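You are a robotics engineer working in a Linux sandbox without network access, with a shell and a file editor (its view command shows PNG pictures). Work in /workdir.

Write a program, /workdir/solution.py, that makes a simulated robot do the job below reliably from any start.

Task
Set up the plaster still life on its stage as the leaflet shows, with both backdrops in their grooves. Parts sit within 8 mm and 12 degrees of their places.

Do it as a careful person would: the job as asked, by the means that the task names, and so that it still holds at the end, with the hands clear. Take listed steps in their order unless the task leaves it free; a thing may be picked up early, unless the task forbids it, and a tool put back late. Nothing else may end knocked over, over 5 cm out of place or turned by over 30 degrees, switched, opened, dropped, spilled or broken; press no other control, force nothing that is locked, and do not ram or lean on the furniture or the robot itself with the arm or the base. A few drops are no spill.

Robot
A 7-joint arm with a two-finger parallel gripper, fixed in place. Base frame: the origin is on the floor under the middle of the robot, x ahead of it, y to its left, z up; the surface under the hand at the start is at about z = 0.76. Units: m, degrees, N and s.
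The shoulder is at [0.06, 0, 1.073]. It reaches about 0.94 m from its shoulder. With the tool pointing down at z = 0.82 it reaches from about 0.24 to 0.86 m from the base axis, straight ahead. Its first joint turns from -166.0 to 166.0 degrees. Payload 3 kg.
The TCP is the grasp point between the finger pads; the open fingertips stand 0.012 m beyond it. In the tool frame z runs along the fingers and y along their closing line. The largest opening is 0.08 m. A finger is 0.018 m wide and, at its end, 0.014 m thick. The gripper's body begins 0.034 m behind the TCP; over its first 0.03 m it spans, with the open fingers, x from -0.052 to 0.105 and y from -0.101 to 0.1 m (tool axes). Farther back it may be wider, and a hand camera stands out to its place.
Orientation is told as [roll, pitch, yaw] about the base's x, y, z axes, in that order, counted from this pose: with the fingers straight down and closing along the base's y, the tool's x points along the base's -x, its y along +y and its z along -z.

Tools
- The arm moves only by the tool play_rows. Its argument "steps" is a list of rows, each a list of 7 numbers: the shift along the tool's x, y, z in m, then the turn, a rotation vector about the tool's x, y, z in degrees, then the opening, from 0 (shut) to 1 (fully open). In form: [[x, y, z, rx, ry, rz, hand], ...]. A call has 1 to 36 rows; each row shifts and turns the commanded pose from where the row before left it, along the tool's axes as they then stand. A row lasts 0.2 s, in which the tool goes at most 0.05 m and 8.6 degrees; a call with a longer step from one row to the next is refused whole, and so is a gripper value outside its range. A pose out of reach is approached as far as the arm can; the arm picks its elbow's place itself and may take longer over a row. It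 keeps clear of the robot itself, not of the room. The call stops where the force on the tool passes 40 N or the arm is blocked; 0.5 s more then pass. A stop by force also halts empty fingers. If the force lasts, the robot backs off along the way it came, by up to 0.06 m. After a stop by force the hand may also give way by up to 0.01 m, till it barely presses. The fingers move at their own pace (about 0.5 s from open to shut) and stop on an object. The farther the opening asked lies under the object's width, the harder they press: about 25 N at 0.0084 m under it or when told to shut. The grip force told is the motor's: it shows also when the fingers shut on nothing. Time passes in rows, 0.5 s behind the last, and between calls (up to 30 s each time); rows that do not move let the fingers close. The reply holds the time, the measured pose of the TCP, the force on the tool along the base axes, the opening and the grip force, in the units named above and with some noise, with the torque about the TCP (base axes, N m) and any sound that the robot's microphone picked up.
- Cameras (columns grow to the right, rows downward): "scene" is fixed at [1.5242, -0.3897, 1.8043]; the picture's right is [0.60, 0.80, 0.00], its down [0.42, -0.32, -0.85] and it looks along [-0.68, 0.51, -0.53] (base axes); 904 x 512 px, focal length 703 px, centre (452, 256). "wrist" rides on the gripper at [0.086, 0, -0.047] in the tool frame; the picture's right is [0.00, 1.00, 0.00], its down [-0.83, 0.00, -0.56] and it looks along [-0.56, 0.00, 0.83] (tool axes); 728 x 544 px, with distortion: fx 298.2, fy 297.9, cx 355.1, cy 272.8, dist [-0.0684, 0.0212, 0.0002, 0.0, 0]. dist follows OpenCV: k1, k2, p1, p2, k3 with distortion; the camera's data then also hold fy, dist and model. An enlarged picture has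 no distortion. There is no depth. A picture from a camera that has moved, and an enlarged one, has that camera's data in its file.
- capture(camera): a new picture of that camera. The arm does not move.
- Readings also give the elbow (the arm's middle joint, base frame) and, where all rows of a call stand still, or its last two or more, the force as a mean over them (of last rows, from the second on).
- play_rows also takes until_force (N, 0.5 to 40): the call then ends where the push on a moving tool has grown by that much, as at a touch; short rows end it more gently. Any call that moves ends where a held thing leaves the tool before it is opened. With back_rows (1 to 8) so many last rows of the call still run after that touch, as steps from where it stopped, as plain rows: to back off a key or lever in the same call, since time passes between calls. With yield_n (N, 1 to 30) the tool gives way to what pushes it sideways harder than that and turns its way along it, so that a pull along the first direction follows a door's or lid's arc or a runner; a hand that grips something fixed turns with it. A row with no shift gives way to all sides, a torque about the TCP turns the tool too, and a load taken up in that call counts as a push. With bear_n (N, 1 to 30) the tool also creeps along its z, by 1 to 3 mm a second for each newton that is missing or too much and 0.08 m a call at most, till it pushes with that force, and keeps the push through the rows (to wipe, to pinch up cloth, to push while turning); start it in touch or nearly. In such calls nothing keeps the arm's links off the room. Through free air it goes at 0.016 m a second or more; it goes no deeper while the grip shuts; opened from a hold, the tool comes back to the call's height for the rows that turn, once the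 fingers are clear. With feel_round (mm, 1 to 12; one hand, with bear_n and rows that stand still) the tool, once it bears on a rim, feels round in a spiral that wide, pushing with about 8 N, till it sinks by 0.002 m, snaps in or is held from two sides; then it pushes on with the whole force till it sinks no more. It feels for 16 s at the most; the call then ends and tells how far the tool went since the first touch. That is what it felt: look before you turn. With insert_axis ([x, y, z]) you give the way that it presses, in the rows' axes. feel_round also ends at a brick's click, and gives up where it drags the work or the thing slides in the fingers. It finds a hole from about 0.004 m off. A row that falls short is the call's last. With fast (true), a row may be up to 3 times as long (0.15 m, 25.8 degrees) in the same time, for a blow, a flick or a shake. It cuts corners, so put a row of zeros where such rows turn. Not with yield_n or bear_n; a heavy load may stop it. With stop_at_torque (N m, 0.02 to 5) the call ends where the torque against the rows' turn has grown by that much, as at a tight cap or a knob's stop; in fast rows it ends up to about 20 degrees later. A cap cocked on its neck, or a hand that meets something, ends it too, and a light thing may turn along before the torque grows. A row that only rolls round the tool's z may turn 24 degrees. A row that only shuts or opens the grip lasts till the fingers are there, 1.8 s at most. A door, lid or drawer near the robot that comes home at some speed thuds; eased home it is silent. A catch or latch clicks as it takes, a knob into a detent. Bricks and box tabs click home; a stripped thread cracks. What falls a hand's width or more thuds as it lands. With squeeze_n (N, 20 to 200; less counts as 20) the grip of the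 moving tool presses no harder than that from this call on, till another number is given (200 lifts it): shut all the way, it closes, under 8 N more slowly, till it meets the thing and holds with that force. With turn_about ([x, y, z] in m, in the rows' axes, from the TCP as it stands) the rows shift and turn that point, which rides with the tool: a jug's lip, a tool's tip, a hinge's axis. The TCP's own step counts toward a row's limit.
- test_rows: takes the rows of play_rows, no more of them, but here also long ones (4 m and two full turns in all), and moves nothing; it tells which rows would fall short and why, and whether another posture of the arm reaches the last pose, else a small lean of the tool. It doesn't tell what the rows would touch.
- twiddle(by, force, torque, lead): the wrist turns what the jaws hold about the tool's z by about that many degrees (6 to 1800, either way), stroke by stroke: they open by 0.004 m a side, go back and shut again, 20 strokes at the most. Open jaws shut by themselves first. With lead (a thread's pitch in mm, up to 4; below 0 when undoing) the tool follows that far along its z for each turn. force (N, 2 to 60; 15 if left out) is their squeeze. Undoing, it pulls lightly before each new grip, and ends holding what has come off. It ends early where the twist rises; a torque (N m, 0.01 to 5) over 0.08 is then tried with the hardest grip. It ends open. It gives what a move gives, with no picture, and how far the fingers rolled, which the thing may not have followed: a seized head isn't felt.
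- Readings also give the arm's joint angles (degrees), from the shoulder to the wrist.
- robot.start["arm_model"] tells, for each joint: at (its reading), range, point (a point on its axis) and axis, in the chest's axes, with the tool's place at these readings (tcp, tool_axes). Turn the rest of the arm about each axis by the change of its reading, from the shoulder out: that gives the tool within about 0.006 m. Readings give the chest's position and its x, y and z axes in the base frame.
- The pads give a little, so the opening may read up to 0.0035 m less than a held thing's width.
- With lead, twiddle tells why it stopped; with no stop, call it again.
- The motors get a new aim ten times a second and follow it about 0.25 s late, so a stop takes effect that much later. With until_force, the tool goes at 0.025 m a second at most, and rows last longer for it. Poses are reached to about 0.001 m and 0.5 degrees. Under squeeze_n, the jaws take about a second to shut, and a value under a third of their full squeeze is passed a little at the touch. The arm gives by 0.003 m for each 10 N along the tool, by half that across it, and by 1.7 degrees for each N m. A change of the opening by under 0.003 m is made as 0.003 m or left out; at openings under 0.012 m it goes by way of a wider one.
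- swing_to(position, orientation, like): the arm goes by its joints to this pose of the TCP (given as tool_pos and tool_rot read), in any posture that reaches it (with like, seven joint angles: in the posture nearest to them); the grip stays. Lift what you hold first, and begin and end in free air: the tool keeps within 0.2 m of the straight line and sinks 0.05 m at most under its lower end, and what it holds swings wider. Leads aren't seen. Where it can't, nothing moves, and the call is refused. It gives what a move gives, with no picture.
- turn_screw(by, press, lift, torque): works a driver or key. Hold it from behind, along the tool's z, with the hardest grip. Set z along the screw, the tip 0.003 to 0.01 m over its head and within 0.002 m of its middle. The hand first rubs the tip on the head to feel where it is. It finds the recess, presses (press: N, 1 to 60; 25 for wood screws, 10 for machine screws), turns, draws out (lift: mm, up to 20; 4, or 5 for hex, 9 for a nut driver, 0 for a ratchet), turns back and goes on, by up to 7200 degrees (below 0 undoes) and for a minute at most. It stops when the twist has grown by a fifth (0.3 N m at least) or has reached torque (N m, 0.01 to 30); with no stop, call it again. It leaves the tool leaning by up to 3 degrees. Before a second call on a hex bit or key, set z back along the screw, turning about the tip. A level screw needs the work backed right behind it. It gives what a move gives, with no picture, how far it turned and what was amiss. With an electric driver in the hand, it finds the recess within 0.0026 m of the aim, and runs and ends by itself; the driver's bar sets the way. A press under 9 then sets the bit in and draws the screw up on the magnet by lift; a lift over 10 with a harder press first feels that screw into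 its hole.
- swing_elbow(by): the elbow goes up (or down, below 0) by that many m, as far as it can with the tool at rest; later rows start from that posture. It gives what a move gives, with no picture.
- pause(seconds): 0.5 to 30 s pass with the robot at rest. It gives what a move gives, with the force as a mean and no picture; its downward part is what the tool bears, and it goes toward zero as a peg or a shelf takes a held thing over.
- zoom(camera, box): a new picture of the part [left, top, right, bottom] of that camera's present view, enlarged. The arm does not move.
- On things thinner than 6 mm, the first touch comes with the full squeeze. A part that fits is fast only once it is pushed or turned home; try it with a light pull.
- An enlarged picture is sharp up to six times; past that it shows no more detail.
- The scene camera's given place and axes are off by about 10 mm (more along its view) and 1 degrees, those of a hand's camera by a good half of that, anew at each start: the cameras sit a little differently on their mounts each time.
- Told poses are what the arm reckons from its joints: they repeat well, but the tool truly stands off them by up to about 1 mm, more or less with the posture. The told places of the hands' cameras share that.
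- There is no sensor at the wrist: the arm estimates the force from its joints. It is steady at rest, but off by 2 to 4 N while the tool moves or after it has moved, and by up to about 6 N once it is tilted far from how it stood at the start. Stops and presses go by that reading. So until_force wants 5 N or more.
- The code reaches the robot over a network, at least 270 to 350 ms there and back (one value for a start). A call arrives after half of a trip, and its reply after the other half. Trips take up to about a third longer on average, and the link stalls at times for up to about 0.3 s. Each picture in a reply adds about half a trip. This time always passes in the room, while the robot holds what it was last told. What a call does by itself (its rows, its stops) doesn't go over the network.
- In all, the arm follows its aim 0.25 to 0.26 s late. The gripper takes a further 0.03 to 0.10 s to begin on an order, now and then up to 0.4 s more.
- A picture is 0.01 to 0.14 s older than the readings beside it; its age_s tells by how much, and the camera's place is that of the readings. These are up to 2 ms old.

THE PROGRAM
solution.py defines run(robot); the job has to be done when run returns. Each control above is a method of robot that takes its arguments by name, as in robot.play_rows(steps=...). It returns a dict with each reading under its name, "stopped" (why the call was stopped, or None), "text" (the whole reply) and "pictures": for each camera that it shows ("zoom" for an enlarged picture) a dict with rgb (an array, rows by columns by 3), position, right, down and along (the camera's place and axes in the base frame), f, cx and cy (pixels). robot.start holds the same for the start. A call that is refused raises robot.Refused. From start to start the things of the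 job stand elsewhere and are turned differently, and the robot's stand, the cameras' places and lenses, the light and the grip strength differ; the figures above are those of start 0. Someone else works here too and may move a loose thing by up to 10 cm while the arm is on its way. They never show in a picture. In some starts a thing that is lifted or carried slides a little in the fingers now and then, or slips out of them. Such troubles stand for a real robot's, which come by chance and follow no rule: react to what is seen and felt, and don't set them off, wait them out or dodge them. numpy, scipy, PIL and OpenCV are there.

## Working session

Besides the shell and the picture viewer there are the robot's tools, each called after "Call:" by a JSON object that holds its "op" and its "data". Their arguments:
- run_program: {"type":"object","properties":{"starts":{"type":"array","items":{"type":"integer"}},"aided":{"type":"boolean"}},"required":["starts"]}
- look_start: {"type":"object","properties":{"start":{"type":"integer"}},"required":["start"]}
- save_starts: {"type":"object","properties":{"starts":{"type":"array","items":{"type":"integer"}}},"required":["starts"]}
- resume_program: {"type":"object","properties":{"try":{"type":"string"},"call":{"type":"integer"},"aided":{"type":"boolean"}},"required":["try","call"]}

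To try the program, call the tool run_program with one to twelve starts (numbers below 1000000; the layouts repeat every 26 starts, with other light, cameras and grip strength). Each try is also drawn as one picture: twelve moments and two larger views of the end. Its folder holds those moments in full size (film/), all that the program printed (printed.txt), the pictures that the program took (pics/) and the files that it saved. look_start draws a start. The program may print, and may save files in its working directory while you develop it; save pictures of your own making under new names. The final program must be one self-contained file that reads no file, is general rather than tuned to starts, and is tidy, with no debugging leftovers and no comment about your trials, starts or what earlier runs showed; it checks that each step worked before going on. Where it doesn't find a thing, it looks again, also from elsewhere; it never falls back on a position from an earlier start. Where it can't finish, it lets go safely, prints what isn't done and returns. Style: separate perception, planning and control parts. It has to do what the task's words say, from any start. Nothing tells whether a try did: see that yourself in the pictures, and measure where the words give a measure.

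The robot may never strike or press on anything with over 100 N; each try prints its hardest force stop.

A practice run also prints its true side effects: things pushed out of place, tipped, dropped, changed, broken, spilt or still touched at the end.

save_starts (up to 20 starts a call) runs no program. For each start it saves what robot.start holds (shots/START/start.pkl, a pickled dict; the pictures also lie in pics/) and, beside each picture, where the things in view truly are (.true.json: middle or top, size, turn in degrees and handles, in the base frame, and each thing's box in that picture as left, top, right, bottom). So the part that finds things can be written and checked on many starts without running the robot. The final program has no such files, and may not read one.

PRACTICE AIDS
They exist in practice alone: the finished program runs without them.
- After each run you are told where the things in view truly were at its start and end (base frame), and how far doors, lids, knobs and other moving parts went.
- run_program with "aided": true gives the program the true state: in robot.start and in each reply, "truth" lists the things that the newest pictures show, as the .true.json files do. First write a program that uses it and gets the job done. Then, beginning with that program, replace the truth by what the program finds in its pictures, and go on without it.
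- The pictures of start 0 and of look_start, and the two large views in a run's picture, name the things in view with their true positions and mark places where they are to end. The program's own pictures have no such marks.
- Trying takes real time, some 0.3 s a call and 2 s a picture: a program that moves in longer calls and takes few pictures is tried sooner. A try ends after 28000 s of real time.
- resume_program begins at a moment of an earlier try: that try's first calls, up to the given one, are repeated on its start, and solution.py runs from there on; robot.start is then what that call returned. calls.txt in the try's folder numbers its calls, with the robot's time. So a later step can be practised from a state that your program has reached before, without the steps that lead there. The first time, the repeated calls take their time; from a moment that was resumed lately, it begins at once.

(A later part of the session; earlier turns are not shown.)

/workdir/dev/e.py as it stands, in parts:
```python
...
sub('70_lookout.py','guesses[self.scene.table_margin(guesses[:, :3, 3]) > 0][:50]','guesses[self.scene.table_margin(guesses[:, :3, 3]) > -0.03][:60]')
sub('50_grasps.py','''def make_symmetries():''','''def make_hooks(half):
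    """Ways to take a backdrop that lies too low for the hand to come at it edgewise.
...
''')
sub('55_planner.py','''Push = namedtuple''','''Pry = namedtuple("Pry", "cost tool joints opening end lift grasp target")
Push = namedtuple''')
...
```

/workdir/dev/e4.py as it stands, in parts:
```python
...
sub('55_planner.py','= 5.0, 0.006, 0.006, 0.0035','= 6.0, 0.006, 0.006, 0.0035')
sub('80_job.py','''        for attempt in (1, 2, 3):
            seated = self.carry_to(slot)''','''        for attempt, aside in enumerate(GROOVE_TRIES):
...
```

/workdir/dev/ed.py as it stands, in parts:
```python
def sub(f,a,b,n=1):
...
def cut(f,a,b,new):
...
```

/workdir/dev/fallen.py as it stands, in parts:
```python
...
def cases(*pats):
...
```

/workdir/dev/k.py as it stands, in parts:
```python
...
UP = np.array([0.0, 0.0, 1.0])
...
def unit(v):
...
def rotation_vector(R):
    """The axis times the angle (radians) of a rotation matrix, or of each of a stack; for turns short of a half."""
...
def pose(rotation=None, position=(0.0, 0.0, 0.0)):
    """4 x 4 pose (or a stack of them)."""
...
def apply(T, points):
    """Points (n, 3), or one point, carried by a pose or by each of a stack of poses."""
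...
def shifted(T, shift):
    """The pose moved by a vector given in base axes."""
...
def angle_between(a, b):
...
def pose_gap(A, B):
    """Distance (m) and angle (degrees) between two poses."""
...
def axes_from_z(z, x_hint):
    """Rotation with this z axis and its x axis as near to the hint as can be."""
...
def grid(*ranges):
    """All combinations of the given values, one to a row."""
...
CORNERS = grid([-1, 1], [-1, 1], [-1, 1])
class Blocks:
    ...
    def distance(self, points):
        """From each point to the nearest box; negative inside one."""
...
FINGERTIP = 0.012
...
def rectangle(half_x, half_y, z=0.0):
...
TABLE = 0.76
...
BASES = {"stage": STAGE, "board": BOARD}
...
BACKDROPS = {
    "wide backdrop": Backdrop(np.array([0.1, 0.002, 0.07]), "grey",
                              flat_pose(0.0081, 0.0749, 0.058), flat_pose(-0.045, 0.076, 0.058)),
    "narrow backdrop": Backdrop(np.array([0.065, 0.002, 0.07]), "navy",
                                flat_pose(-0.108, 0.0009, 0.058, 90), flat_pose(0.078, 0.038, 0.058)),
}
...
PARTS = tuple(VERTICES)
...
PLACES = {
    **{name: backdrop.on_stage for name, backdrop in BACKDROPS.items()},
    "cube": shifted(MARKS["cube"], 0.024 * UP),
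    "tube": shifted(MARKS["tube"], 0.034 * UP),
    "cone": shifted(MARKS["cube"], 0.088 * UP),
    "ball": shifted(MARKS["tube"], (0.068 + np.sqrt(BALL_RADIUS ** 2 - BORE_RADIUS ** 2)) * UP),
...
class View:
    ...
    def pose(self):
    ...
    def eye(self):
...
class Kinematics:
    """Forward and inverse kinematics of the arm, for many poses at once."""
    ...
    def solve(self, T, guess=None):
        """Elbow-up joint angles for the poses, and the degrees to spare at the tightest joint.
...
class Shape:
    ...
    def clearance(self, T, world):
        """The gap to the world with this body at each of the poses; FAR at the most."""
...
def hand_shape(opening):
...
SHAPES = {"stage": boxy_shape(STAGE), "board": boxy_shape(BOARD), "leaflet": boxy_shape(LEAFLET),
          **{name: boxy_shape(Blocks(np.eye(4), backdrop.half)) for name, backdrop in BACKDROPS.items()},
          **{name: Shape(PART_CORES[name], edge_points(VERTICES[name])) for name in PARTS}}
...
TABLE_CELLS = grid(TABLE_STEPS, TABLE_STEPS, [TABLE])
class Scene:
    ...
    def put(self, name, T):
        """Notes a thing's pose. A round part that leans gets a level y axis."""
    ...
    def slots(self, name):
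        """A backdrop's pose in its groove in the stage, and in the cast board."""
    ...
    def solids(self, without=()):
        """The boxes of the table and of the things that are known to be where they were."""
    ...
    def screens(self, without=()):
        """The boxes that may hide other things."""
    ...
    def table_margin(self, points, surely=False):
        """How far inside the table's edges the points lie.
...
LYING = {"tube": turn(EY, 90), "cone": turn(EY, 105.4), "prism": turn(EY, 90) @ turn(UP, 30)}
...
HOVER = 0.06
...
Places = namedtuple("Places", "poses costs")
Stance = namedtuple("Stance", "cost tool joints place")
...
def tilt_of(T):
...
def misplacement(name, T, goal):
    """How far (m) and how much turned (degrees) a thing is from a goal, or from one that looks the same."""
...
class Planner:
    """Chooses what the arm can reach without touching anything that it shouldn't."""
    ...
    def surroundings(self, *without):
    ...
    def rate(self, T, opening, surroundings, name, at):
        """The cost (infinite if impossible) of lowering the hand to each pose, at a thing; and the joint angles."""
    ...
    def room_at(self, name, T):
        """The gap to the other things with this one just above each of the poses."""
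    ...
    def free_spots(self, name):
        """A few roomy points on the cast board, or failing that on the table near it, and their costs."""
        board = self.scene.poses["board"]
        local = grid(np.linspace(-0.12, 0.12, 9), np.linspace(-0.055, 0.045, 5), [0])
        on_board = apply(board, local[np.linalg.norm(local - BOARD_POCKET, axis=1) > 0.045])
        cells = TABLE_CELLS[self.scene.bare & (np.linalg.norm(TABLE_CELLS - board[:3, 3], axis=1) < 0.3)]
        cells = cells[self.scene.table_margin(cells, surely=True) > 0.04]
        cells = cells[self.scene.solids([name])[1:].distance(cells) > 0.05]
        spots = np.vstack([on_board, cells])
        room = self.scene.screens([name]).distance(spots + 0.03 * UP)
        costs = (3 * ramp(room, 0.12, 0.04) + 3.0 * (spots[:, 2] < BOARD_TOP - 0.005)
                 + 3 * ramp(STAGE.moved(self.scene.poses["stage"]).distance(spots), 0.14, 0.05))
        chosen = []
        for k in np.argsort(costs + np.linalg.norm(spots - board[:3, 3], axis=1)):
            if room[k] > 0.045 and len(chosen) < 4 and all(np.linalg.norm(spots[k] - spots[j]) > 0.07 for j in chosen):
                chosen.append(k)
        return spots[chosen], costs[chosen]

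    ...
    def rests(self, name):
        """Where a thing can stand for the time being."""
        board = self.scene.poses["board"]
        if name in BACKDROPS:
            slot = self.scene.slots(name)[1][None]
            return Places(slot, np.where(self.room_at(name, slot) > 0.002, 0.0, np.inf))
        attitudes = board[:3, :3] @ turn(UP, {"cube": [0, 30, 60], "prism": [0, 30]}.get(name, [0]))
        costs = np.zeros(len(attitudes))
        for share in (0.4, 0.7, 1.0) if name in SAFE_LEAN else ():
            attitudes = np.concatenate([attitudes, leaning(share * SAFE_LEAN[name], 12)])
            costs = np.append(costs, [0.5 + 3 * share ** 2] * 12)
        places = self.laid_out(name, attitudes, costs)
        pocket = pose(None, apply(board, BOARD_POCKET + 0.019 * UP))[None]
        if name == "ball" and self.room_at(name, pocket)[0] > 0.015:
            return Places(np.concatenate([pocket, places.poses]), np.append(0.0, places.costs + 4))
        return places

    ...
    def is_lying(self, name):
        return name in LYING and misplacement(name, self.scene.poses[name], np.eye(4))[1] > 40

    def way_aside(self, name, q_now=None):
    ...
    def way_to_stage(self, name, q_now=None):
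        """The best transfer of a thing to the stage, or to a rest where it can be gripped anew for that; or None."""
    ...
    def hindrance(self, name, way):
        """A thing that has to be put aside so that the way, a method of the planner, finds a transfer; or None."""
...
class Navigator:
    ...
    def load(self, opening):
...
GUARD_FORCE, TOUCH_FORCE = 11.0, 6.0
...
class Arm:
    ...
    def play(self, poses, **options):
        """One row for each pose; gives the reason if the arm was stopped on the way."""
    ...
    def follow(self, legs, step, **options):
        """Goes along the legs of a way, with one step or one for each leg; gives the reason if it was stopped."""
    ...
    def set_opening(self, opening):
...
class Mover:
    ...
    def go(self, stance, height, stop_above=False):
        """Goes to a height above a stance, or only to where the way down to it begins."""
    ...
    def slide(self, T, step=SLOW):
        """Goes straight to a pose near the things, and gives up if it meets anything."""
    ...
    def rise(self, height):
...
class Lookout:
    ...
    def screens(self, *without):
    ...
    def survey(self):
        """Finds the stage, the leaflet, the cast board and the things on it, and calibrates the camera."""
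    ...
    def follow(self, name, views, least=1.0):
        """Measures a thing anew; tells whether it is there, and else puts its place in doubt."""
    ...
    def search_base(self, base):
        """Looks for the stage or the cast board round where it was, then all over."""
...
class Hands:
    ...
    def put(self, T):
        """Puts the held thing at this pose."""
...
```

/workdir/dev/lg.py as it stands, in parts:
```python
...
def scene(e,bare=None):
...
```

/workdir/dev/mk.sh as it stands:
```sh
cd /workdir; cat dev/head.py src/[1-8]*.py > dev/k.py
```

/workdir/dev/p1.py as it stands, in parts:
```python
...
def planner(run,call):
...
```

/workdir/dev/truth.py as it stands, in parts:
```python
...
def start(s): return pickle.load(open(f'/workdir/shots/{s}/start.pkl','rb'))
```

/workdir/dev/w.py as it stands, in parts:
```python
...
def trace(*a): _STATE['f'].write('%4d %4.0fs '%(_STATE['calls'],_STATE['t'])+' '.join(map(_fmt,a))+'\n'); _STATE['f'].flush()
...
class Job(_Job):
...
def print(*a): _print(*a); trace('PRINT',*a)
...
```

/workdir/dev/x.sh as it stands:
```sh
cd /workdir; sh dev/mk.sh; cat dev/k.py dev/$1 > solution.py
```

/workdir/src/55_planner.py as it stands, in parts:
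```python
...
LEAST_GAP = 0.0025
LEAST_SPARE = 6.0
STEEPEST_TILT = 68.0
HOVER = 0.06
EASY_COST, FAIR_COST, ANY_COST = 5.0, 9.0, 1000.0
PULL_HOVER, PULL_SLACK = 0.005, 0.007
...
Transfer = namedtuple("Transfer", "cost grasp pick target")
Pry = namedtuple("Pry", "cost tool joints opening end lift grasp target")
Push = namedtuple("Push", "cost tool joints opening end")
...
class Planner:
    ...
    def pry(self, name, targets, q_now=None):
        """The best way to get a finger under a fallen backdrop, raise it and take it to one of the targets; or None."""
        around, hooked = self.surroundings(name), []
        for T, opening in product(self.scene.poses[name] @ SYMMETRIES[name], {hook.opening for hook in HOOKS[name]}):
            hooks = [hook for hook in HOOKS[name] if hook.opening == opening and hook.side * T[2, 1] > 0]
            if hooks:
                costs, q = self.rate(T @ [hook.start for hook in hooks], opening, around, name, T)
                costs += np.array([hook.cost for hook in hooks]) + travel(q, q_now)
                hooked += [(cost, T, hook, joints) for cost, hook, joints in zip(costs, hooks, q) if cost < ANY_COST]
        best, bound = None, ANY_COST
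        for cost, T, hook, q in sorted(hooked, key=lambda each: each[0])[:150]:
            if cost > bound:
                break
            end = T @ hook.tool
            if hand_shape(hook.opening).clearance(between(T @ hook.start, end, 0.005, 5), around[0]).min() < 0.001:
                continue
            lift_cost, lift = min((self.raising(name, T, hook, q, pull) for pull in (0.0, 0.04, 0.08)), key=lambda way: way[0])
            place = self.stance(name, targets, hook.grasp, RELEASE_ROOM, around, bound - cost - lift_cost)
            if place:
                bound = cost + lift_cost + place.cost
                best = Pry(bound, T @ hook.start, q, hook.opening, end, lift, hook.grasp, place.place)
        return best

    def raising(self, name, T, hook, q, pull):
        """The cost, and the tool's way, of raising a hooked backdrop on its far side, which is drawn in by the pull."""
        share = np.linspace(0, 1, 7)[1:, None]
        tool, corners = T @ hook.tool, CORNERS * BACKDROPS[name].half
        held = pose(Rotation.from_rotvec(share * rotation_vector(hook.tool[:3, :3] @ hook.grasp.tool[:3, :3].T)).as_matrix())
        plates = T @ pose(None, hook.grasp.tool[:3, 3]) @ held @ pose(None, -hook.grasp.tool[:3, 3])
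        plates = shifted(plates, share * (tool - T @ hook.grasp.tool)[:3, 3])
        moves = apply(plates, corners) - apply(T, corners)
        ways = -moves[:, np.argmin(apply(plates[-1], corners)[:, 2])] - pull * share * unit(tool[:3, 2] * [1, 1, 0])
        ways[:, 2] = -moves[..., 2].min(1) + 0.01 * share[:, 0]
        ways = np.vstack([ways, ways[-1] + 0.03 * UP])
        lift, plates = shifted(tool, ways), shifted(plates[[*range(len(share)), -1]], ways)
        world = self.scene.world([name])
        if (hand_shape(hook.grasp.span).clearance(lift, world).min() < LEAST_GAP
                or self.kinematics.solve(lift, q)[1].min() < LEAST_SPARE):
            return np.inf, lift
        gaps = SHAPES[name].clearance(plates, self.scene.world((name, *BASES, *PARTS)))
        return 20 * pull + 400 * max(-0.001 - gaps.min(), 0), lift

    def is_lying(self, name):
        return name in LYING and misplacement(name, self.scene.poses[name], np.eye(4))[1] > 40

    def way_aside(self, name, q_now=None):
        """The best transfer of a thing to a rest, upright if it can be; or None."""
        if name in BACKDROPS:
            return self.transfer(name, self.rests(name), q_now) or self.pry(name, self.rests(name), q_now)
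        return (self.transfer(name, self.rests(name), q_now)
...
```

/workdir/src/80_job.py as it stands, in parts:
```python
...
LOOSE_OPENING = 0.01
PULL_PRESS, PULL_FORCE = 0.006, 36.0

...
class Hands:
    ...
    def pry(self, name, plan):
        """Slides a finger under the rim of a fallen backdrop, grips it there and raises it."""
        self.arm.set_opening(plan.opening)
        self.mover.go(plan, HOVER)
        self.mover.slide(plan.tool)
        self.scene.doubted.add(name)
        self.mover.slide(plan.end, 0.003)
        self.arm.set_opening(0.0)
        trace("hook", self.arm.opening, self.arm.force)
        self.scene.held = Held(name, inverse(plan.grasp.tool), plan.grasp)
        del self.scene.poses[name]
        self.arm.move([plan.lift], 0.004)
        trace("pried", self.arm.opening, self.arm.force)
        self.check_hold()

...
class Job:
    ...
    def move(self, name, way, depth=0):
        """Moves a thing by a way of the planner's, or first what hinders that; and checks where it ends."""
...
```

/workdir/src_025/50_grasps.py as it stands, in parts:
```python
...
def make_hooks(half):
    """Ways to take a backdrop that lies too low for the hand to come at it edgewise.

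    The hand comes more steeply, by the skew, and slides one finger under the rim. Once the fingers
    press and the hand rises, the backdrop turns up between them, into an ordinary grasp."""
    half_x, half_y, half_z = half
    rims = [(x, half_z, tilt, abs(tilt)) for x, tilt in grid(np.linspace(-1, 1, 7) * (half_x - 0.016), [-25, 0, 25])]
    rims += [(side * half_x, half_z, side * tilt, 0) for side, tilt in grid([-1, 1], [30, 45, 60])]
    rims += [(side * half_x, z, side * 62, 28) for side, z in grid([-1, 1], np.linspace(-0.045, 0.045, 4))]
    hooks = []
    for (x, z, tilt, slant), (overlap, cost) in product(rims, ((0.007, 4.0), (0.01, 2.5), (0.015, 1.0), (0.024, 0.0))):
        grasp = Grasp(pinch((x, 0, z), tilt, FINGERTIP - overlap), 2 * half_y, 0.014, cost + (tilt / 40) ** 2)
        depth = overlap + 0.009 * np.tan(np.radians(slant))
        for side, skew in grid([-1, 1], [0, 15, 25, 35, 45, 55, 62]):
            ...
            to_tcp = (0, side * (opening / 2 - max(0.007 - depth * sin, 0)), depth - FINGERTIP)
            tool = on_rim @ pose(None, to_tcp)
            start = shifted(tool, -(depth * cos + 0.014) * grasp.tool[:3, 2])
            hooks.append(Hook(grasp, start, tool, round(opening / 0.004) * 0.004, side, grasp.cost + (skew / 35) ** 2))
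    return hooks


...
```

```bash
cd /workdir/dev; python - <<'E'
from ed import *
sub('80_job.py','PULL_PRESS, PULL_FORCE = 0.006, 36.0','PULL_PRESS, PULL_FORCE = 0.006, 25.0')
E
cat f4.py; cat lg.py; cat fallen.py; cat show.py; cat tr.py
```

```text
from fallen import *
from truth import start
import sys
done=set()
for run,call,n,T,vs,s,sc,c in cases(*sys.argv[1:]):
    if run in done: continue
    done.add(run); s.put(n,T); K=Kinematics(start(int(run.split('start')[1])%26)); P=Planner(K,s)
    t=time.time(); p=P.way_to_stage(n); t1=time.time()-t
    if p is None: print(run,n[:4],'NONE; hindrance',P.hindrance(n,Planner.way_to_stage),'t %.1f %.1f'%(t1,time.time()-t)); continue
    if isinstance(p,Pry): print(run,n[:4],'pry cost %.1f'%p.cost,'grasp',(p.grasp.tool[:3,3]*1000).round(),'tilt %.0f'%tilt_of(p.grasp.tool),'tool tilt %.0f'%tilt_of(p.tool),'skew %.0f'%(90-angle_between(p.end[:3,2],T[:3,1]*np.sign(p.end[:3,2]@T[:3,1]))),'open',p.opening,'lift',((p.lift[-1]-p.end)[:3,3]*1000).round(),'t %.1f'%t1)
    else: print(run,n[:4],'direct %.1f'%p.cost,'t %.1f'%t1)
from k import *
from pics import picture
import glob,os
NAMES={'plaster cube':'cube','plaster tube':'tube','plaster cone':'cone','plaster ball':'ball','plaster prism':'prism','wide backdrop':'wide backdrop','narrow backdrop':'narrow backdrop','still-life stage':'stage','cast board':'board','still-life leaflet':'leaflet'}
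def load(run):
    d=glob.glob(f'/workdir/runs/{run}*')[0] if not os.path.isdir(f'/workdir/runs/{run}') else f'/workdir/runs/{run}'
    L,bare=pickle.load(open(d+'/log.pkl','rb'))
    fs=sorted((f for f in glob.glob(d+'/pics/*.png') if not os.path.basename(f).startswith('000_')),key=lambda f:int(os.path.basename(f).split('_')[0]))
    assert len(fs)==len(L),(len(fs),len(L))
    for e,f in zip(L,fs): e['file']=f
    return L,bare
def things(e):
    t=e['truth'] or []
    if isinstance(t,dict): t=[x for v in t.values() for x in (v if isinstance(v,list) else [])]
    return {NAMES.get(x['name'],x['name']):x for x in t if isinstance(x,dict) and 'name' in x}
def view(e,camera=None):
    if camera is None:
        camera=Camera.__new__(Camera); camera.__dict__.update(e['camera'])
    return View(picture(e['file']),camera,e['tool'],e['opening'])
def scene(e,bare=None):
    s=Scene(); s.poses=dict(e['poses']); s.held=e['held'] and Held(*(tuple(e['held'])+(None,))[:3]); s.doubted=set(e.get('doubted',()))
    if isinstance(bare,tuple): s.bare,s.times_seen,s.times_bare=bare
    elif bare is not None: s.bare=bare; s.times_seen=s.times_bare=3.0*ndimage.binary_erosion(bare.reshape(110,-1)).ravel()
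    return s

def surveyed(run):
    """the scene after the survey, with the table noted anew"""
    L,b=load(run); last=[e for e in L if e['call']>23][0]; s=scene(last); cam=view(last).camera
    lo=Lookout.__new__(Lookout); lo.scene=s; lo.note_table([view(e,cam) for e in L if e['call']<=23]); return s
"""true poses of fallen backdrops, from the told centre/yaw/tilt/foot and top"""
from bench import *
from scipy.optimize import least_squares
def true_plate(t,n):
    half=BACKDROPS[n].half; c=np.array(t['centre']); out=[]
    for a in np.arange(-90,91,1.0):
        R=turn(UP,t['yaw'])@turn(EY,a)@turn(EX,np.arange(-180,180,1.0))
        e=np.abs(np.abs(R[:,2])@half-(t['foot_top_z'][1]-t['foot_top_z'][0])/2)*300+np.abs(np.degrees(np.arccos(np.clip(R[:,2,2],-1,1)))-t['tilt'])
        out+=[(x,r) for x,r in zip(e,R) if x<1.5]
    out.sort(key=lambda x:x[0]); keep=[]
    for x,r in out:
        if all(pose_gap(pose(r),pose(k))[1]>3 for k in keep): keep.append(r)
    return pose(np.array(keep),c) if keep else np.zeros((0,4,4))
def cases(*pats):
  for pat in pats:
    for run,who,es,b in sets(pat):
        if who[:2]!=('views_of','views_round') or len(es)<3: continue
        s=scene(es[0],b); th=truths(es)
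        for n in s.doubted&set(BACKDROPS):
            if n not in th: continue
            vs=views(es); g=true_plate(th[n],n); sc=sum((BASES[x].moved(s.poses[x]) for x in BASES),s.screens([n]))
            if not len(g): print(run,'no true pose',th[n]); continue
            T=g[np.argmax(edge_support(OUTLINES[n],g,vs,0.003,sc))]
            V=vs[0].pose; c=V[:3,3]+V[:3,2]*(BOARD_TOP-V[2,3])/V[2,2]
            if np.linalg.norm((c-T[:3,3])[:2])<0.25: yield run,es[-1]['call'],n,T,vs,s,sc,c
if __name__=='__main__':
    import sys
    for run,call,n,T,vs,s,sc,c in cases(*sys.argv[1:]):
        F,sup=fit_loose_backdrop(n,T[None],s.poses['stage'],vs,s.screens([n]),s.solids([n])); p=apply(T,face_points(n)); col=[]
        for v in vs:
            k=v.sees(p,sc); _,w,l=v.colour_terms()
            col.append('%d: %.2f/%.2f±%.2f'%(k.sum(),np.median(v.sample(w,p)[k])-v.camera.neutral,np.median(v.sample(l,p)[k])/v.camera.level,np.std(np.log(v.sample(l,p)[k]+1))) if k.any() else '-')
        print(run,call,n[:4],'sup %.2f edge %.2f shown %.1f'%(sup,edge_support(OUTLINES[n],F,vs,0.001,s.screens([n]))[0],shown(n,F,vs,s.screens([n]))),'gap %.4f %.1f'%pose_gap(F,T),'slope %.0f'%min(angle_between(T[:3,1],UP),angle_between(T[:3,1],-UP)),col)
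from lg import *
from draw import draw
from sheet import sheet
import sys
def show(specs,cols=4,w=400,overlay=False):
    ims=[];labs=[]
    for run,calls in specs:
        L,b=load(run)
        for c in calls:
            e=min(L,key=lambda x:abs(x['call']-c)); v=view(e)
            items=[(OUTLINES[n],T,(0,0,255)) for n,T in e['poses'].items()] if overlay else []
            ims.append(draw(v,items)); labs.append('%s:%d'%(run.split('start')[1],c))
    sheet(ims,'/workdir/dev/s.png',cols,w,labs)
if __name__=='__main__':
    specs=[(a.split(':')[0].replace('_','_start'),[int(c) for c in a.split(':')[1].split(',')]) for a in sys.argv[1:] if ':' in a]
    opts=[a for a in sys.argv[1:] if ':' not in a]
    show(specs,int(opts[0]) if opts else 4,int(opts[1]) if len(opts)>1 else 400,'o' in opts)
import sys,re
# tr.py RUN from to [drop-regex]
run=sys.argv[1].replace('_','_start'); a,b=int(sys.argv[2]),int(sys.argv[3]); drop=sys.argv[4] if len(sys.argv)>4 else 'carry|follow stage 1'
out=[];last=None
for l in open(f'/workdir/runs/{run}/trace.txt'):
    m=re.match(r' *(\d+) +\d+s (.*)',l)
    if not m: out.append(l.rstrip()); continue
    c=int(m[1])
    if a<=c<=b and not re.search(drop,m[2]):
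        t=m[2].replace(' backdrop','').replace('follow ','f.')
        t=re.sub(r'-?\d+\.\d+(e-\d+)?',lambda x:'%.2g'%float(x[0]) if abs(float(x[0]))>=.05 and abs(float(x[0]))<100 and 'spot' not in t else ('0' if abs(float(x[0]))<.0005 else x[0]),t)
        if c!=last: out.append(f'{c}: {t}')
        else: out[-1]+=' | '+t
        last=c
print('\n'.join(out))
```

```bash
cd /workdir/dev; python - <<'E'
from ed import *
sub('55_planner.py','''            slot = self.scene.slots(name)[1][None]
            return Places(slot, np.where(self.room_at(name, slot) > 0.002, 0.0, np.inf))
''','''            slots = np.array(self.scene.slots(name))
            elsewhere = name not in self.scene.poses or pose_gap(slots, self.scene.poses[name])[0] > 0.03
            return Places(slots, np.where((self.room_at(name, slots) > 0.002) & elsewhere, [20.0, 0.0], np.inf))
''')
sub('55_planner.py','''        cells = cells[self.scene.solids([name])[1:].distance(cells) > 0.05]
        spots = np.vstack([on_board, cells])
        room = self.scene.screens([name]).distance(spots + 0.03 * UP)
''','''        vacated = [name] if self.is_lying(name) else []
        cells = cells[self.scene.solids(vacated)[1:].distance(cells) > 0.05]
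        spots = np.vstack([on_board, cells])
        room = self.scene.screens(vacated).distance(spots + 0.03 * UP)
''')
sub('55_planner.py','''        return name in LYING and misplacement(name, self.scene.poses[name], np.eye(4))[1] > 40
''','''        T = self.scene.poses.get(name)
        return name in LYING and T is not None and misplacement(name, T, np.eye(4))[1] > 40
''')
E
sh mk.sh; cat > f5.py <<'E'
from fallen import *
import sys
done={}
for run,call,n,T,vs,s,sc,c in cases(*sys.argv[1:]):
    if run in done: continue
    s.put(n,T); done[run]=(n,s)
pickle.dump(done,open('fallen.pkl','wb')); print(list(done))
E
python f5.py 023 024 027; cat > f6.py <<'E'
from k import *
from truth import start
import sys
done=pickle.load(open('fallen.pkl','rb'))
for run,(n,s) in done.items():
    if len(sys.argv)>1 and run.replace('start','') not in sys.argv[1:]: continue
    T=s.poses[n]; K=Kinematics(start(int(run.split('start')[1])%26)); P=Planner(K,s)
    t=time.time(); p=P.way_to_stage(n); t1=time.time()-t
    sl=min(angle_between(T[:3,1],UP),angle_between(T[:3,1],-UP))
    if p is None: print(run,n[:4],'slope %.0f'%sl,'NONE; hindrance',P.hindrance(n,Planner.way_to_stage),'t %.1f %.1f'%(t1,time.time()-t)); continue
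    if isinstance(p,Pry): print(run,n[:4],'slope %.0f'%sl,'pry cost %.1f'%p.cost,'grasp',(p.grasp.tool[:3,3]*1000).round(),'tilt %.0f'%tilt_of(p.grasp.tool),'tool tilt %.0f'%tilt_of(p.tool),'skew %.0f'%(90-angle_between(p.end[:3,2],T[:3,1]*np.sign(p.end[:3,2]@T[:3,1]))),'open',p.opening,'t %.1f'%t1)
    else: print(run,n[:4],'slope %.0f'%sl,'direct %.1f'%p.cost,'t %.1f'%t1)
E
python f6.py
```

```text
['023_start14', '024_start52', '024_start53', '024_start54', '024_start55', '024_start56', '024_start58', '024_start59', '024_start60', '024_start61', '024_start62', '024_start63', '024_start64', '027_start1', '027_start18', '027_start19', '027_start5', '027_start52', '027_start53', '027_start54', '027_start55', '027_start56', '027_start59', '027_start61', '027_start63']
023_start14 wide slope 8 pry cost 7.4 grasp [ 0.  0. 72.] tilt 0 tool tilt 21 skew 62 open 0.04 t 0.6
024_start52 narr slope 29 pry cost 3.2 grasp [-44.   0.  59.] tilt 25 tool tilt 48 skew 35 open 0.04 t 1.5
024_start53 wide slope 0 NONE; hindrance None t 0.3 0.6
024_start54 wide slope 20 pry cost 15.5 grasp [104.   0. -13.] tilt 62 tool tilt 25 skew 62 open 0.044 t 1.2
024_start55 wide slope 11 NONE; hindrance ball t 0.5 1.1
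024_start56 wide slope 12 pry cost 4.4 grasp [84.  0. 67.] tilt 0 tool tilt 46 skew 45 open 0.036000000000000004 t 1.5
024_start58 wide slope 77 direct 0.6 t 0.1
024_start59 wide slope 26 pry cost 10.6 grasp [97.  0. 68.] tilt 60 tool tilt 26 skew 62 open 0.052000000000000005 t 1.1
024_start60 wide slope 73 direct 0.4 t 0.1
024_start61 narr slope 28 pry cost 3.3 grasp [-38.   0.  59.] tilt 25 tool tilt 34 skew 35 open 0.04 t 2.0
024_start62 wide slope 90 direct 1.4 t 1.0
024_start63 narr slope 0 pry cost 11.3 grasp [49.  0. 75.] tilt 0 tool tilt 28 skew 62 open 0.036000000000000004 t 0.4
024_start64 wide slope 87 direct 0.2 t 0.1
027_start1 wide slope 11 NONE; hindrance None t 1.7 5.1
027_start18 wide slope 0 NONE; hindrance None t 0.1 0.2
027_start19 narr slope 25 NONE; hindrance wide backdrop t 0.6 1.7
027_start5 narr slope 11 NONE; hindrance None t 0.4 0.9
027_start52 narr slope 27 pry cost 3.3 grasp [-44.   0.  59.] tilt 25 tool tilt 48 skew 35 open 0.04 t 1.3
027_start53 wide slope 0 pry cost 11.3 grasp [-84.   0.  75.] tilt 0 tool tilt 28 skew 62 open 0.036000000000000004 t 0.5
027_start54 wide slope 77 direct 2.5 t 1.7
027_start55 wide slope 33 NONE; hindrance narrow backdrop t 0.6 1.3
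027_start56 wide slope 52 direct 3.0 t 0.4
027_start59 wide slope 30 pry cost 15.3 grasp [102.   0.  71.] tilt 60 tool tilt 28 skew 62 open 0.04 t 1.4
027_start61 narr slope 1 NONE; hindrance None t 0.4 1.4
027_start63 narr slope 90 direct 0.1 t 0.1
```

```bash
cd /workdir/dev; cat > top.py <<'E'
from k import *
def topview(s,n=None,title='',size=400,extra=()):
    c=(s.poses['board'][:2,3]+s.poses['stage'][:2,3])/2; k=size/0.9
    px=lambda p:np.round(np.stack([(p[...,0]-c[0])*k+size/2,size/2-(p[...,1]-c[1])*k],-1)).astype(np.int32)
    im=np.full((size,size,3),255,np.uint8)
    for p in px(TABLE_CELLS[s.table_margin(TABLE_CELLS,True)>0]): cv2.circle(im,tuple(map(int,p)),1,(180,220,180),-1)
    for name in ['board','stage','leaflet']+[x for x in PLACES if x!=n]+([n] if n else []):
        if name not in s.poses: continue
        P=apply(s.poses[name],SHAPES[name].points)
        if name=='leaflet': P=P[P[:,2]<TABLE+0.06]
        col=(0,0,255) if name==n else (200,100,0) if name in BACKDROPS else (0,0,0) if name in PARTS else (130,130,130)
        cv2.polylines(im,[cv2.convexHull(px(P))],True,col,2 if name==n else 1)
        if name==n and n in BACKDROPS:
            for q in apply(s.poses[n],grid([-1,1],[0],[-1,1])*BACKDROPS[n].half): cv2.putText(im,'%.0f'%((q[2]-TABLE)*1000),tuple(map(int,px(q))),0,0.4,(160,0,160),1)
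    a=np.linspace(0,2,60); cv2.polylines(im,[px(np.stack([0.06+0.8*np.cos(a),0.8*np.sin(a)],1))],False,(0,160,255),1)
    for P in extra: cv2.polylines(im,[cv2.convexHull(px(P))],True,(0,160,0),1)
    cv2.putText(im,title,(4,14),0,0.5,(0,0,0),1); cv2.rectangle(im,(0,0),(size-1,size-1),(0,0,0)); return im
def tile(ims,cols,f='s.png'):
    while len(ims)%cols: ims.append(ims[0]*0+255)
    cv2.imwrite(f,np.vstack([np.hstack(ims[i:i+cols]) for i in range(0,len(ims),cols)]))
if __name__=='__main__':
    import sys
    done=pickle.load(open('fallen.pkl','rb'))
    tile([topview(s,n,run) for run,(n,s) in done.items() if run.replace('start','') in sys.argv[1:]],4)
E
python top.py 023_14 024_53 024_54 024_55 024_59 024_63 027_1 027_19 027_5 027_53 027_59 027_61
```

```text
(no output)
```

View /workdir/dev/s.png

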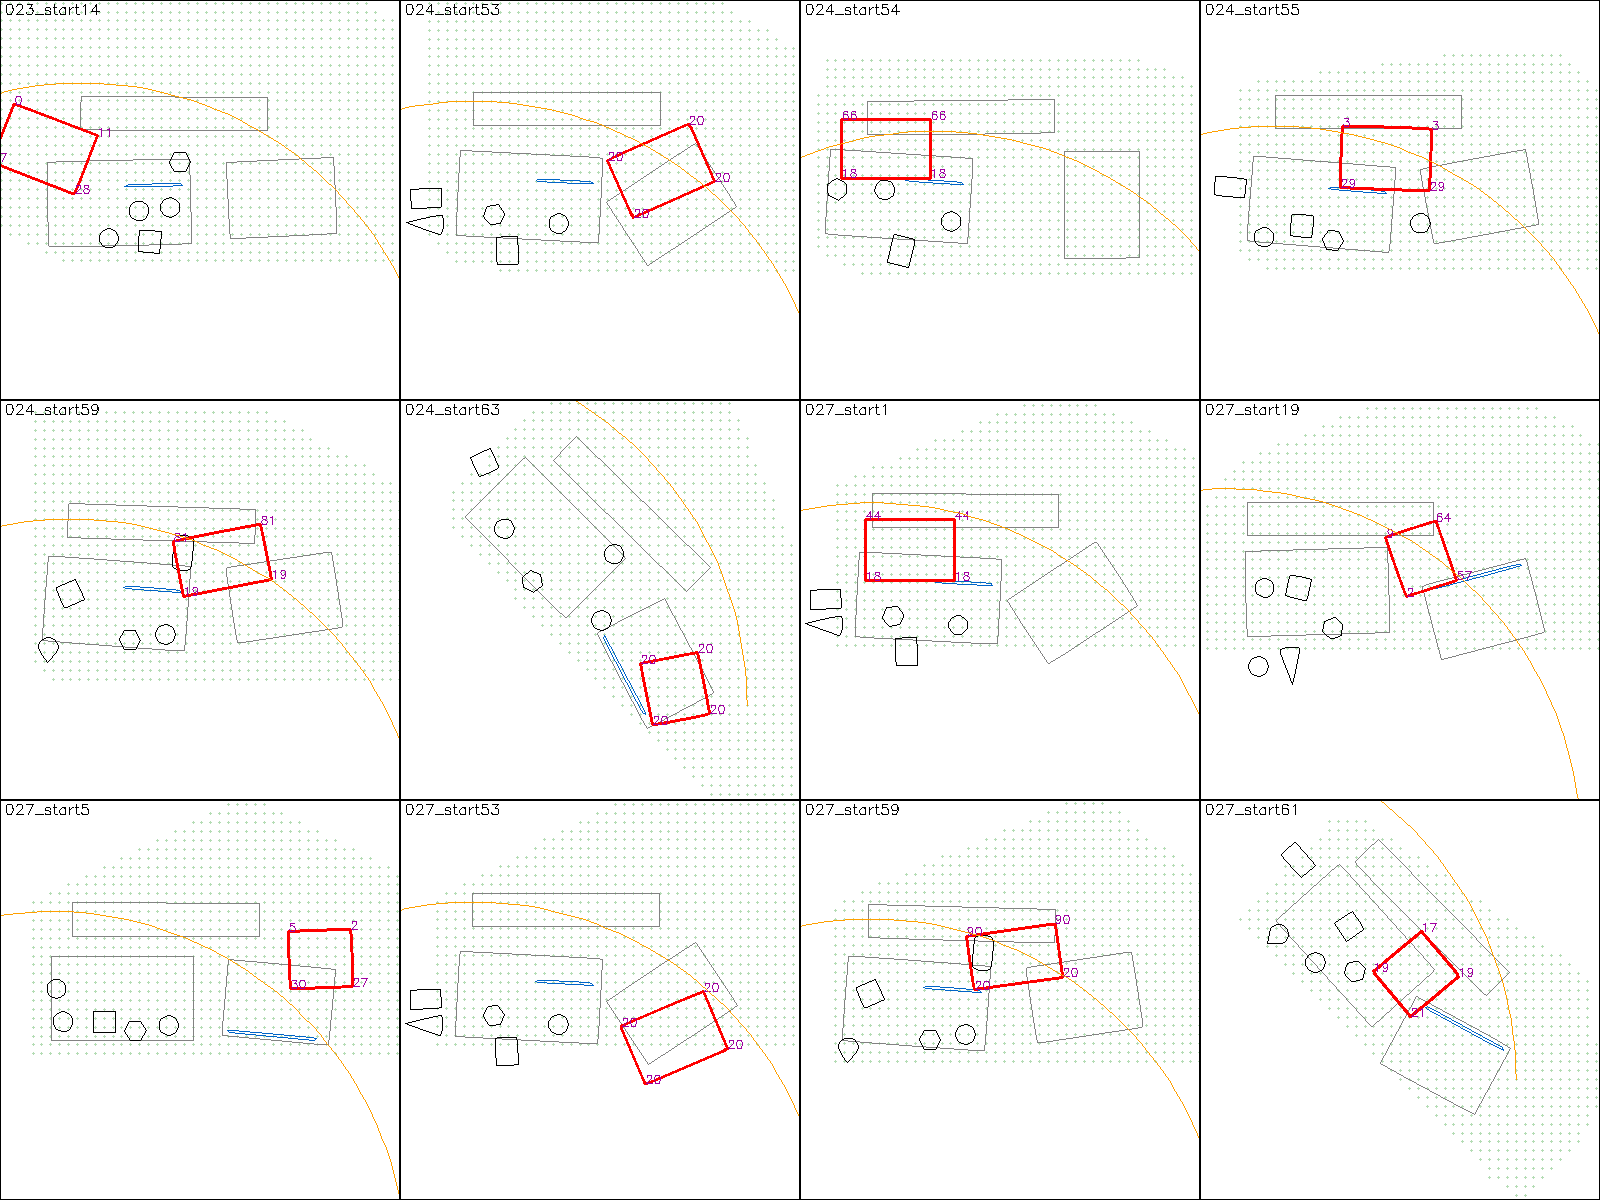

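```bash
cd /workdir/dev; cat > w2.py <<'E'
CAP=420
def _drill(self):
    self.lookout.survey(); arm=self.arm
    for inside,squeeze,low in ((0.018,20,0.004),(0.018,200,0.014)):
        S=self.scene.poses['stage']; best=None
        for sx,sy in grid([-1,1],[-1,1]):
            c=apply(S,np.array([0.12*sx,0.085*sy,0])); d=-unit(S[:3,:3]@[sx,sy,0])
            for flip in (1,-1):
                T=pose(axes_from_z(-UP,flip*d),np.append((c+inside*d)[:2],TABLE+FINGERTIP+low))
                cost,q=self.planner.rate(T[None],0.08,self.planner.surroundings('stage'),'stage',S)
                if best is None or cost[0]<best[0].cost: best=(Stance(cost[0],T,q[0],S),d)
        st,d=best; trace('corner',st.cost)
        if not np.isfinite(st.cost): return
        arm.set_opening(0.08); self.mover.go(st,HOVER); self.mover.slide(st.tool)
        arm.hand=0.0
        for k in range(3):
            arm.play(np.array([arm.tool]*4),squeeze_n=squeeze); trace('pinch',arm.opening,arm.reply['grip_force'],arm.force)
        arm.follow([shifted(arm.tool,-0.025*d)],0.003); trace('drawn',arm.opening,arm.force,-25*d)
        arm.set_opening(0.08); self.mover.rise(0.06); self.lookout.search_base('stage')
Job.run=_drill
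E
cat wrap.py w2.py > w.py; sh x.sh w.py
```

```text
(no output)
```

Call:
{"op": "run_program", "data": {"starts": [3,7,9], "aided": true}}

```text
start 3: the program ran to its end; ended at 147 s after 47 calls; force stops 0; side effects: none; picture: runs/029_start3/film.png
truly, at the start (base frame, m): still-life stage middle [0.517, 0.643, 0.769], turned 11.0 degrees; wide backdrop middle [0.123, 0.704, 0.834], turned -5.0 degrees; narrow backdrop middle [0.242, 0.656, 0.834], turned -5.0 degrees; plaster cube middle [0.117, 0.575, 0.8], turned -5.0 degrees; plaster tube middle [-0.044, 0.664, 0.78], turned -95.0 degrees; plaster cone middle [0.032, 0.55, 0.816], turned -129.0 degrees; plaster ball middle [0.384, 0.583, 0.782], turned -154.0 degrees; plaster prism middle [0.187, 0.543, 0.802], turned -125.0 degrees
truly, at the end (base frame, m): still-life stage middle [0.564, 0.618, 0.769], turned 13.0 degrees; wide backdrop middle [0.123, 0.704, 0.834], turned -5.0 degrees; narrow backdrop middle [0.242, 0.656, 0.834], turned -5.0 degrees; plaster cube middle [0.117, 0.575, 0.8], turned -5.0 degrees; plaster tube middle [-0.044, 0.664, 0.78], turned -95.0 degrees; plaster cone middle [0.032, 0.55, 0.816], turned -129.0 degrees; plaster ball middle [0.384, 0.583, 0.782], turned -154.0 degrees; plaster prism middle [0.187, 0.543, 0.802], turned -125.0 degrees; still-life leaflet middle [0.268, 0.89, 0.893], turned 0.0 degrees; cast board middle [0.161, 0.624, 0.768], turned -5.0 degrees
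truly, parts that move: eraser case lid turns from 0 (shut) to 120 (open) degrees: -0 at the start, -0 to -0 on the way, -0 at the end; sharpener crank turns from 0 (shut) to 360 (open) degrees: 0 at the start, 0 to 0 on the way, 0 at the end; plain ear cup turns from 0 (shut) to 95 (open) degrees: 0 at the start, 0 to 0 on the way, 0 at the end
Not done: wide backdrop, narrow backdrop, cube, tube, cone, ball, prism.

start 7: the program ran to its end; ended at 141 s after 47 calls; force stops 1, the hardest at 40 N; side effects: none; picture: runs/029_start7/film.png
truly, at the start (base frame, m): still-life stage middle [0.54, 0.624, 0.769], turned 9.0 degrees; wide backdrop middle [0.124, 0.689, 0.834], turned -4.0 degrees; narrow backdrop middle [0.244, 0.642, 0.834], turned -4.0 degrees; plaster cube middle [0.059, 0.631, 0.8], turned 113.0 degrees; plaster tube middle [0.312, 0.724, 0.796], turned 68.0 degrees; plaster cone middle [0.008, 0.494, 0.806], turned 100.0 degrees; plaster ball middle [0.274, 0.54, 0.798], turned -91.0 degrees; plaster prism middle [0.193, 0.528, 0.802], turned 60.0 degrees; cast board middle [0.163, 0.609, 0.768], turned -4.0 degrees
truly, at the end (base frame, m): still-life stage middle [0.545, 0.588, 0.769], turned 2.0 degrees; wide backdrop middle [0.124, 0.689, 0.834], turned -4.0 degrees; narrow backdrop middle [0.244, 0.642, 0.834], turned -4.0 degrees; plaster cube middle [0.059, 0.631, 0.8], turned 113.0 degrees; plaster tube middle [0.312, 0.724, 0.796], turned 68.0 degrees; plaster cone middle [0.008, 0.494, 0.806], turned 100.0 degrees; plaster ball middle [0.274, 0.54, 0.798], turned -91.0 degrees; plaster prism middle [0.193, 0.528, 0.802], turned 60.0 degrees
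truly, parts that move: eraser case lid turns from 0 (shut) to 120 (open) degrees: -0 at the start, -0 to -0 on the way, -0 at the end; sharpener crank turns from 0 (shut) to 360 (open) degrees: 0 at the start, 0 to 0 on the way, 0 at the end; plain ear cup turns from 0 (shut) to 95 (open) degrees: 0 at the start, 0 to 0 on the way, 0 at the end
Not done: wide backdrop, narrow backdrop, cube, tube, cone, ball, prism.

start 9: the program ran to its end; ended at 146 s after 47 calls; force stops 0; side effects: none; picture: runs/029_start9/film.png
truly, at the start (base frame, m): still-life stage middle [0.702, 0.054, 0.769], turned -29.0 degrees; wide backdrop middle [0.525, 0.387, 0.834], turned -48.0 degrees; narrow backdrop middle [0.579, 0.27, 0.834], turned -48.0 degrees; plaster cube middle [0.486, 0.346, 0.8], turned 33.0 degrees; plaster tube middle [0.37, 0.495, 0.78], turned 42.0 degrees; plaster cone middle [0.315, 0.318, 0.805], turned 138.0 degrees; plaster ball middle [0.408, 0.264, 0.798], turned 175.0 degrees; plaster prism middle [0.497, 0.245, 0.802], turned -48.0 degrees; cast board middle [0.499, 0.303, 0.768], turned -48.0 degrees
truly, at the end (base frame, m): still-life stage middle [0.753, 0.061, 0.769], turned -31.0 degrees; wide backdrop middle [0.525, 0.387, 0.834], turned -48.0 degrees; narrow backdrop middle [0.579, 0.27, 0.834], turned -48.0 degrees; plaster cube middle [0.486, 0.346, 0.8], turned 33.0 degrees; plaster tube middle [0.37, 0.495, 0.78], turned 42.0 degrees; plaster cone middle [0.315, 0.318, 0.805], turned 138.0 degrees; plaster ball middle [0.408, 0.264, 0.798], turned 175.0 degrees; plaster prism middle [0.497, 0.245, 0.802], turned -48.0 degrees; plain ear cup middle [1.083, 0.02, 0.801], turned to 0.0 degrees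 (shut 0.0, open 95.0)
truly, parts that move: sharpener crank turns from 0 (shut) to 360 (open) degrees: 0 at the start, 0 to 0 on the way, 0 at the end; eraser case lid turns from 0 (shut) to 120 (open) degrees: -0 at the start, -0 to -0 on the way, -0 at the end; plain ear cup turns from 0 (shut) to 95 (open) degrees: 0 at the start, 0 to 0 on the way, 0 at the end
Not done: wide backdrop, narrow backdrop, cube, tube, cone, ball, prism.
```

```bash
cd /workdir; for s in 3 7 9; do echo == $s; grep -A30 "corner" runs/029_start$s/trace.txt | grep -v follow | cut -c1-150; done
```

```text
== 3
  23   66s corner 4.32
  26   88s pinch 0 28.6 [-2.1,0.2,1.6]
  27   90s pinch 0 28.5 [-2.1,0.1,1.6]
  28   91s pinch 0 28.4 [-2.2,0.1,1.5]
  29   94s drawn 0 [0.3,-0.3,0.9] [-20.6,14.1,0.]
  35  110s search stage 0.688 [23.,-12.3]
  35  110s corner 0.0852
  38  125s pinch 0 28.6 [-2.4,1.1,1.4]
  39  126s pinch 0 28.7 [-2.4,1.2,1.5]
  40  128s pinch 0 28.8 [-2.4,1.2,1.4]
  41  131s drawn 0 [0.5,-0.5,0.6] [-21.,13.5,0.]
  47  147s search stage 0.727 [23.4,-12.1]
  47  147s PRINT Not done: wide backdrop, narrow backdrop, cube, tube, cone, ball, prism.
  47  147s real 188 cpu 25.7
== 7
  23   66s corner 4.08
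  26   86s pinch 0 16.8 [-1.,-0.2,-0.3]
  27   88s pinch 0 17.5 [-0.7,0.,-0.6]
  28   89s pinch 0 17.8 [-0.8,0.2,-0.4]
  29   92s drawn 0 [-0.1,1.8,-0.9] [-14.8,-20.1,0.]
  35  106s search stage 0.693 [17.2,19.4]
  35  106s corner 8.35e-14
  38  119s STOP stopped in row 1: the force on the tool passed its limit at 40 N (the readings are from af
  38  119s pinch 0.0759 0 [-3.3,-0.2,7.6]
  39  121s pinch 0 17.3 [-0.4,0.6,-0.3]
  40  123s pinch 0 16.9 [-0.4,0.6,-0.4]
  41  126s drawn 0 [0.1,1.5,0.] [-15.1,-20.,0.]
  47  140s search stage 0.705 [-11.7,-55.4]
  47  140s PRINT Not done: wide backdrop, narrow backdrop, cube, tube, cone, ball, prism.
  47  140s real 181 cpu 24.4
== 9
  23   65s corner 4.08
  26   88s STOP stopped in row 1: the held thing left the tool; the commanded pose is now the measured one
  26   88s pinch 0 15.4 [-2.1,0.4,-2.1]
  27   89s pinch 0 15 [-0.7,0.9,-1.6]
  28   91s pinch 0 14.7 [-0.6,1.1,-2.]
  29   94s drawn 0 [-0.8,-1.4,-1.3] [-24.1,-6.8,0.]
  35  108s search stage 0.534 [25.9,3.5]
  35  108s corner 8.35e-14
  38  124s pinch 0 19.4 [-0.9,-2.4,-2.6]
  39  126s pinch 0 19 [-0.6,-2.2,-2.7]
  40  127s pinch 0 19.5 [-0.7,-2.3,-2.3]
  41  130s drawn 0 [0.2,-0.3,-1.] [-24.2,-6.4,0.]
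  47  145s search stage 0.645 [24.9,4.7]
  47  145s PRINT Not done: wide backdrop, narrow backdrop, cube, tube, cone, ball, prism.
  47  145s real 182 cpu 25.5
```

```bash
cd /workdir/dev; python - <<'E'
from ed import *
cut('55_planner.py','    def raising(','    def is_lying(','''    def raising(self, name, T, hook, q, pull):
        """The cost, and the tool's ways with open and with shut fingers, of raising a hooked backdrop.

        It turns up about its far side, which is drawn in by the pull once it is gripped."""
        tool, grip, corners = T @ hook.tool, hook.grasp.tool, CORNERS * BACKDROPS[name].half
        skew = rotation_vector(hook.tool[:3, :3] @ grip[:3, :3].T)
        share = np.linspace(0, 1, 7)[:, None]
        shut = (1 - share) * np.degrees(np.linalg.norm(skew)) < GRIPPING_SKEW
        shut[0] = False
        plates = T @ pose(Rotation.from_rotvec(share * skew).as_matrix(), grip[:3, 3]) @ pose(None, -grip[:3, 3])
        plates = shifted(plates, shut * (tool - T @ grip)[:3, 3])
        moves = apply(plates, corners) - apply(T, corners)
        ways = -moves[:, np.argmin(apply(plates[-1], corners)[:, 2])]
        ways -= pull * np.cumsum(shut, 0) / shut.sum() * unit(tool[:3, 2] * [1, 1, 0])
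        ways[:, 2] = -moves[..., 2].min(1) + 0.01 * share[:, 0]
        lift = shifted(tool, np.vstack([ways, ways[-1] + 0.03 * UP]))
        scoop, hoist = np.split(lift, [np.sum(~shut)])
        world = self.scene.world([name])
        if (hand_shape(hook.opening).clearance(scoop, world).min() < 0.001
                or hand_shape(hook.grasp.span).clearance(hoist, world).min() < LEAST_GAP
                or self.kinematics.solve(lift, q)[1].min() < LEAST_SPARE):
            return np.inf, scoop, hoist
        gaps = SHAPES[name].clearance(shifted(plates, ways)[1:], self.scene.world((name, *BASES, *PARTS)))
        return 20 * pull + 400 * max(-0.001 - gaps.min(), 0), scoop, hoist

''')
sub('55_planner.py','''            lift_cost, lift = min((self.raising(name, T, hook, q, pull) for pull in (0.0, 0.04, 0.08)), key=lambda way: way[0])
''','''            ways = [self.raising(name, T, hook, q, pull) for pull in (0.0, 0.04, 0.08)]
            lift_cost, scoop, hoist = min(ways, key=lambda way: way[0])
''')
sub('55_planner.py','hook.opening, end, lift, hook.grasp','hook.opening, scoop, hoist, hook.grasp')
sub('55_planner.py','"cost tool joints opening end lift grasp target"','"cost tool joints opening scoop hoist grasp target"')
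sub('55_planner.py','HOVER = 0.06\n','GRIPPING_SKEW = 27.0\nHOVER = 0.06\n')
sub('80_job.py','''        self.mover.slide(plan.end, 0.003)
''','''        self.arm.move([plan.scoop[0], plan.scoop], 0.003, until_force=GUARD_FORCE)
''')
sub('80_job.py','[plan.lift]','[plan.hoist]')
sub('50_grasps.py','''            tool = on_rim @ pose(None, to_tcp)
            start = shifted(tool, -(depth * cos + 0.014) * grasp.tool[:3, 2])
''','''            tool = shifted(on_rim @ pose(None, to_tcp), 0.004 * sin * grasp.tool[:3, 2])
            start = shifted(tool, -(depth * cos + 0.018) * grasp.tool[:3, 2])
''')
sub('50_grasps.py','''    The hand comes more steeply, by the skew, and slides one finger under the rim. Once the fingers
    press and the hand rises, the backdrop turns up between them, into an ordinary grasp."""''','''    The hand comes more steeply, by the skew, and slides one finger under the rim. As it rises,
    the backdrop turns up between the fingers, into an ordinary grasp."""''')
E
sh mk.sh; sed -i 's/p.end\[/p.scoop[0][/g' f6.py; python f6.py
```

```text
023_start14 wide slope 8 pry cost 7.3 grasp [ 0.  0. 72.] tilt 0 tool tilt 21 skew 62 open 0.04 t 0.9
024_start52 narr slope 29 pry cost 3.2 grasp [-44.   0.  59.] tilt 25 tool tilt 48 skew 35 open 0.04 t 2.3
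024_start53 wide slope 0 NONE; hindrance None t 0.5 1.1
024_start54 wide slope 20 NONE; hindrance prism t 1.6 5.8
024_start55 wide slope 11 NONE; hindrance ball t 0.9 2.0
024_start56 wide slope 12 pry cost 4.4 grasp [84.  0. 67.] tilt 0 tool tilt 46 skew 45 open 0.036000000000000004 t 2.3
024_start58 wide slope 77 direct 0.6 t 0.2
024_start59 wide slope 26 pry cost 11.6 grasp [102.   0.  71.] tilt 60 tool tilt 26 skew 62 open 0.04 t 1.8
024_start60 wide slope 73 direct 0.4 t 0.1
024_start61 narr slope 28 pry cost 3.3 grasp [-38.   0.  59.] tilt 25 tool tilt 34 skew 35 open 0.04 t 2.8
024_start62 wide slope 90 direct 1.4 t 1.2
024_start63 narr slope 0 pry cost 11.3 grasp [49.  0. 75.] tilt 0 tool tilt 28 skew 62 open 0.036000000000000004 t 0.5
024_start64 wide slope 87 direct 0.2 t 0.1
027_start1 wide slope 11 NONE; hindrance None t 2.0 6.4
027_start18 wide slope 0 NONE; hindrance None t 0.1 0.3
027_start19 narr slope 25 NONE; hindrance wide backdrop t 0.7 2.1
027_start5 narr slope 11 NONE; hindrance None t 0.5 1.0
027_start52 narr slope 27 pry cost 3.3 grasp [-44.   0.  59.] tilt 25 tool tilt 48 skew 35 open 0.04 t 1.7
027_start53 wide slope 0 pry cost 11.3 grasp [-84.   0.  75.] tilt 0 tool tilt 28 skew 62 open 0.036000000000000004 t 0.7
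027_start54 wide slope 77 direct 2.5 t 2.0
027_start55 wide slope 33 NONE; hindrance None t 0.9 1.6
027_start56 wide slope 52 direct 3.0 t 0.4
027_start59 wide slope 30 pry cost 15.4 grasp [102.   0.  71.] tilt 60 tool tilt 28 skew 62 open 0.04 t 1.8
027_start61 narr slope 1 NONE; hindrance None t 0.5 1.9
027_start63 narr slope 90 direct 0.1 t 0.1
```

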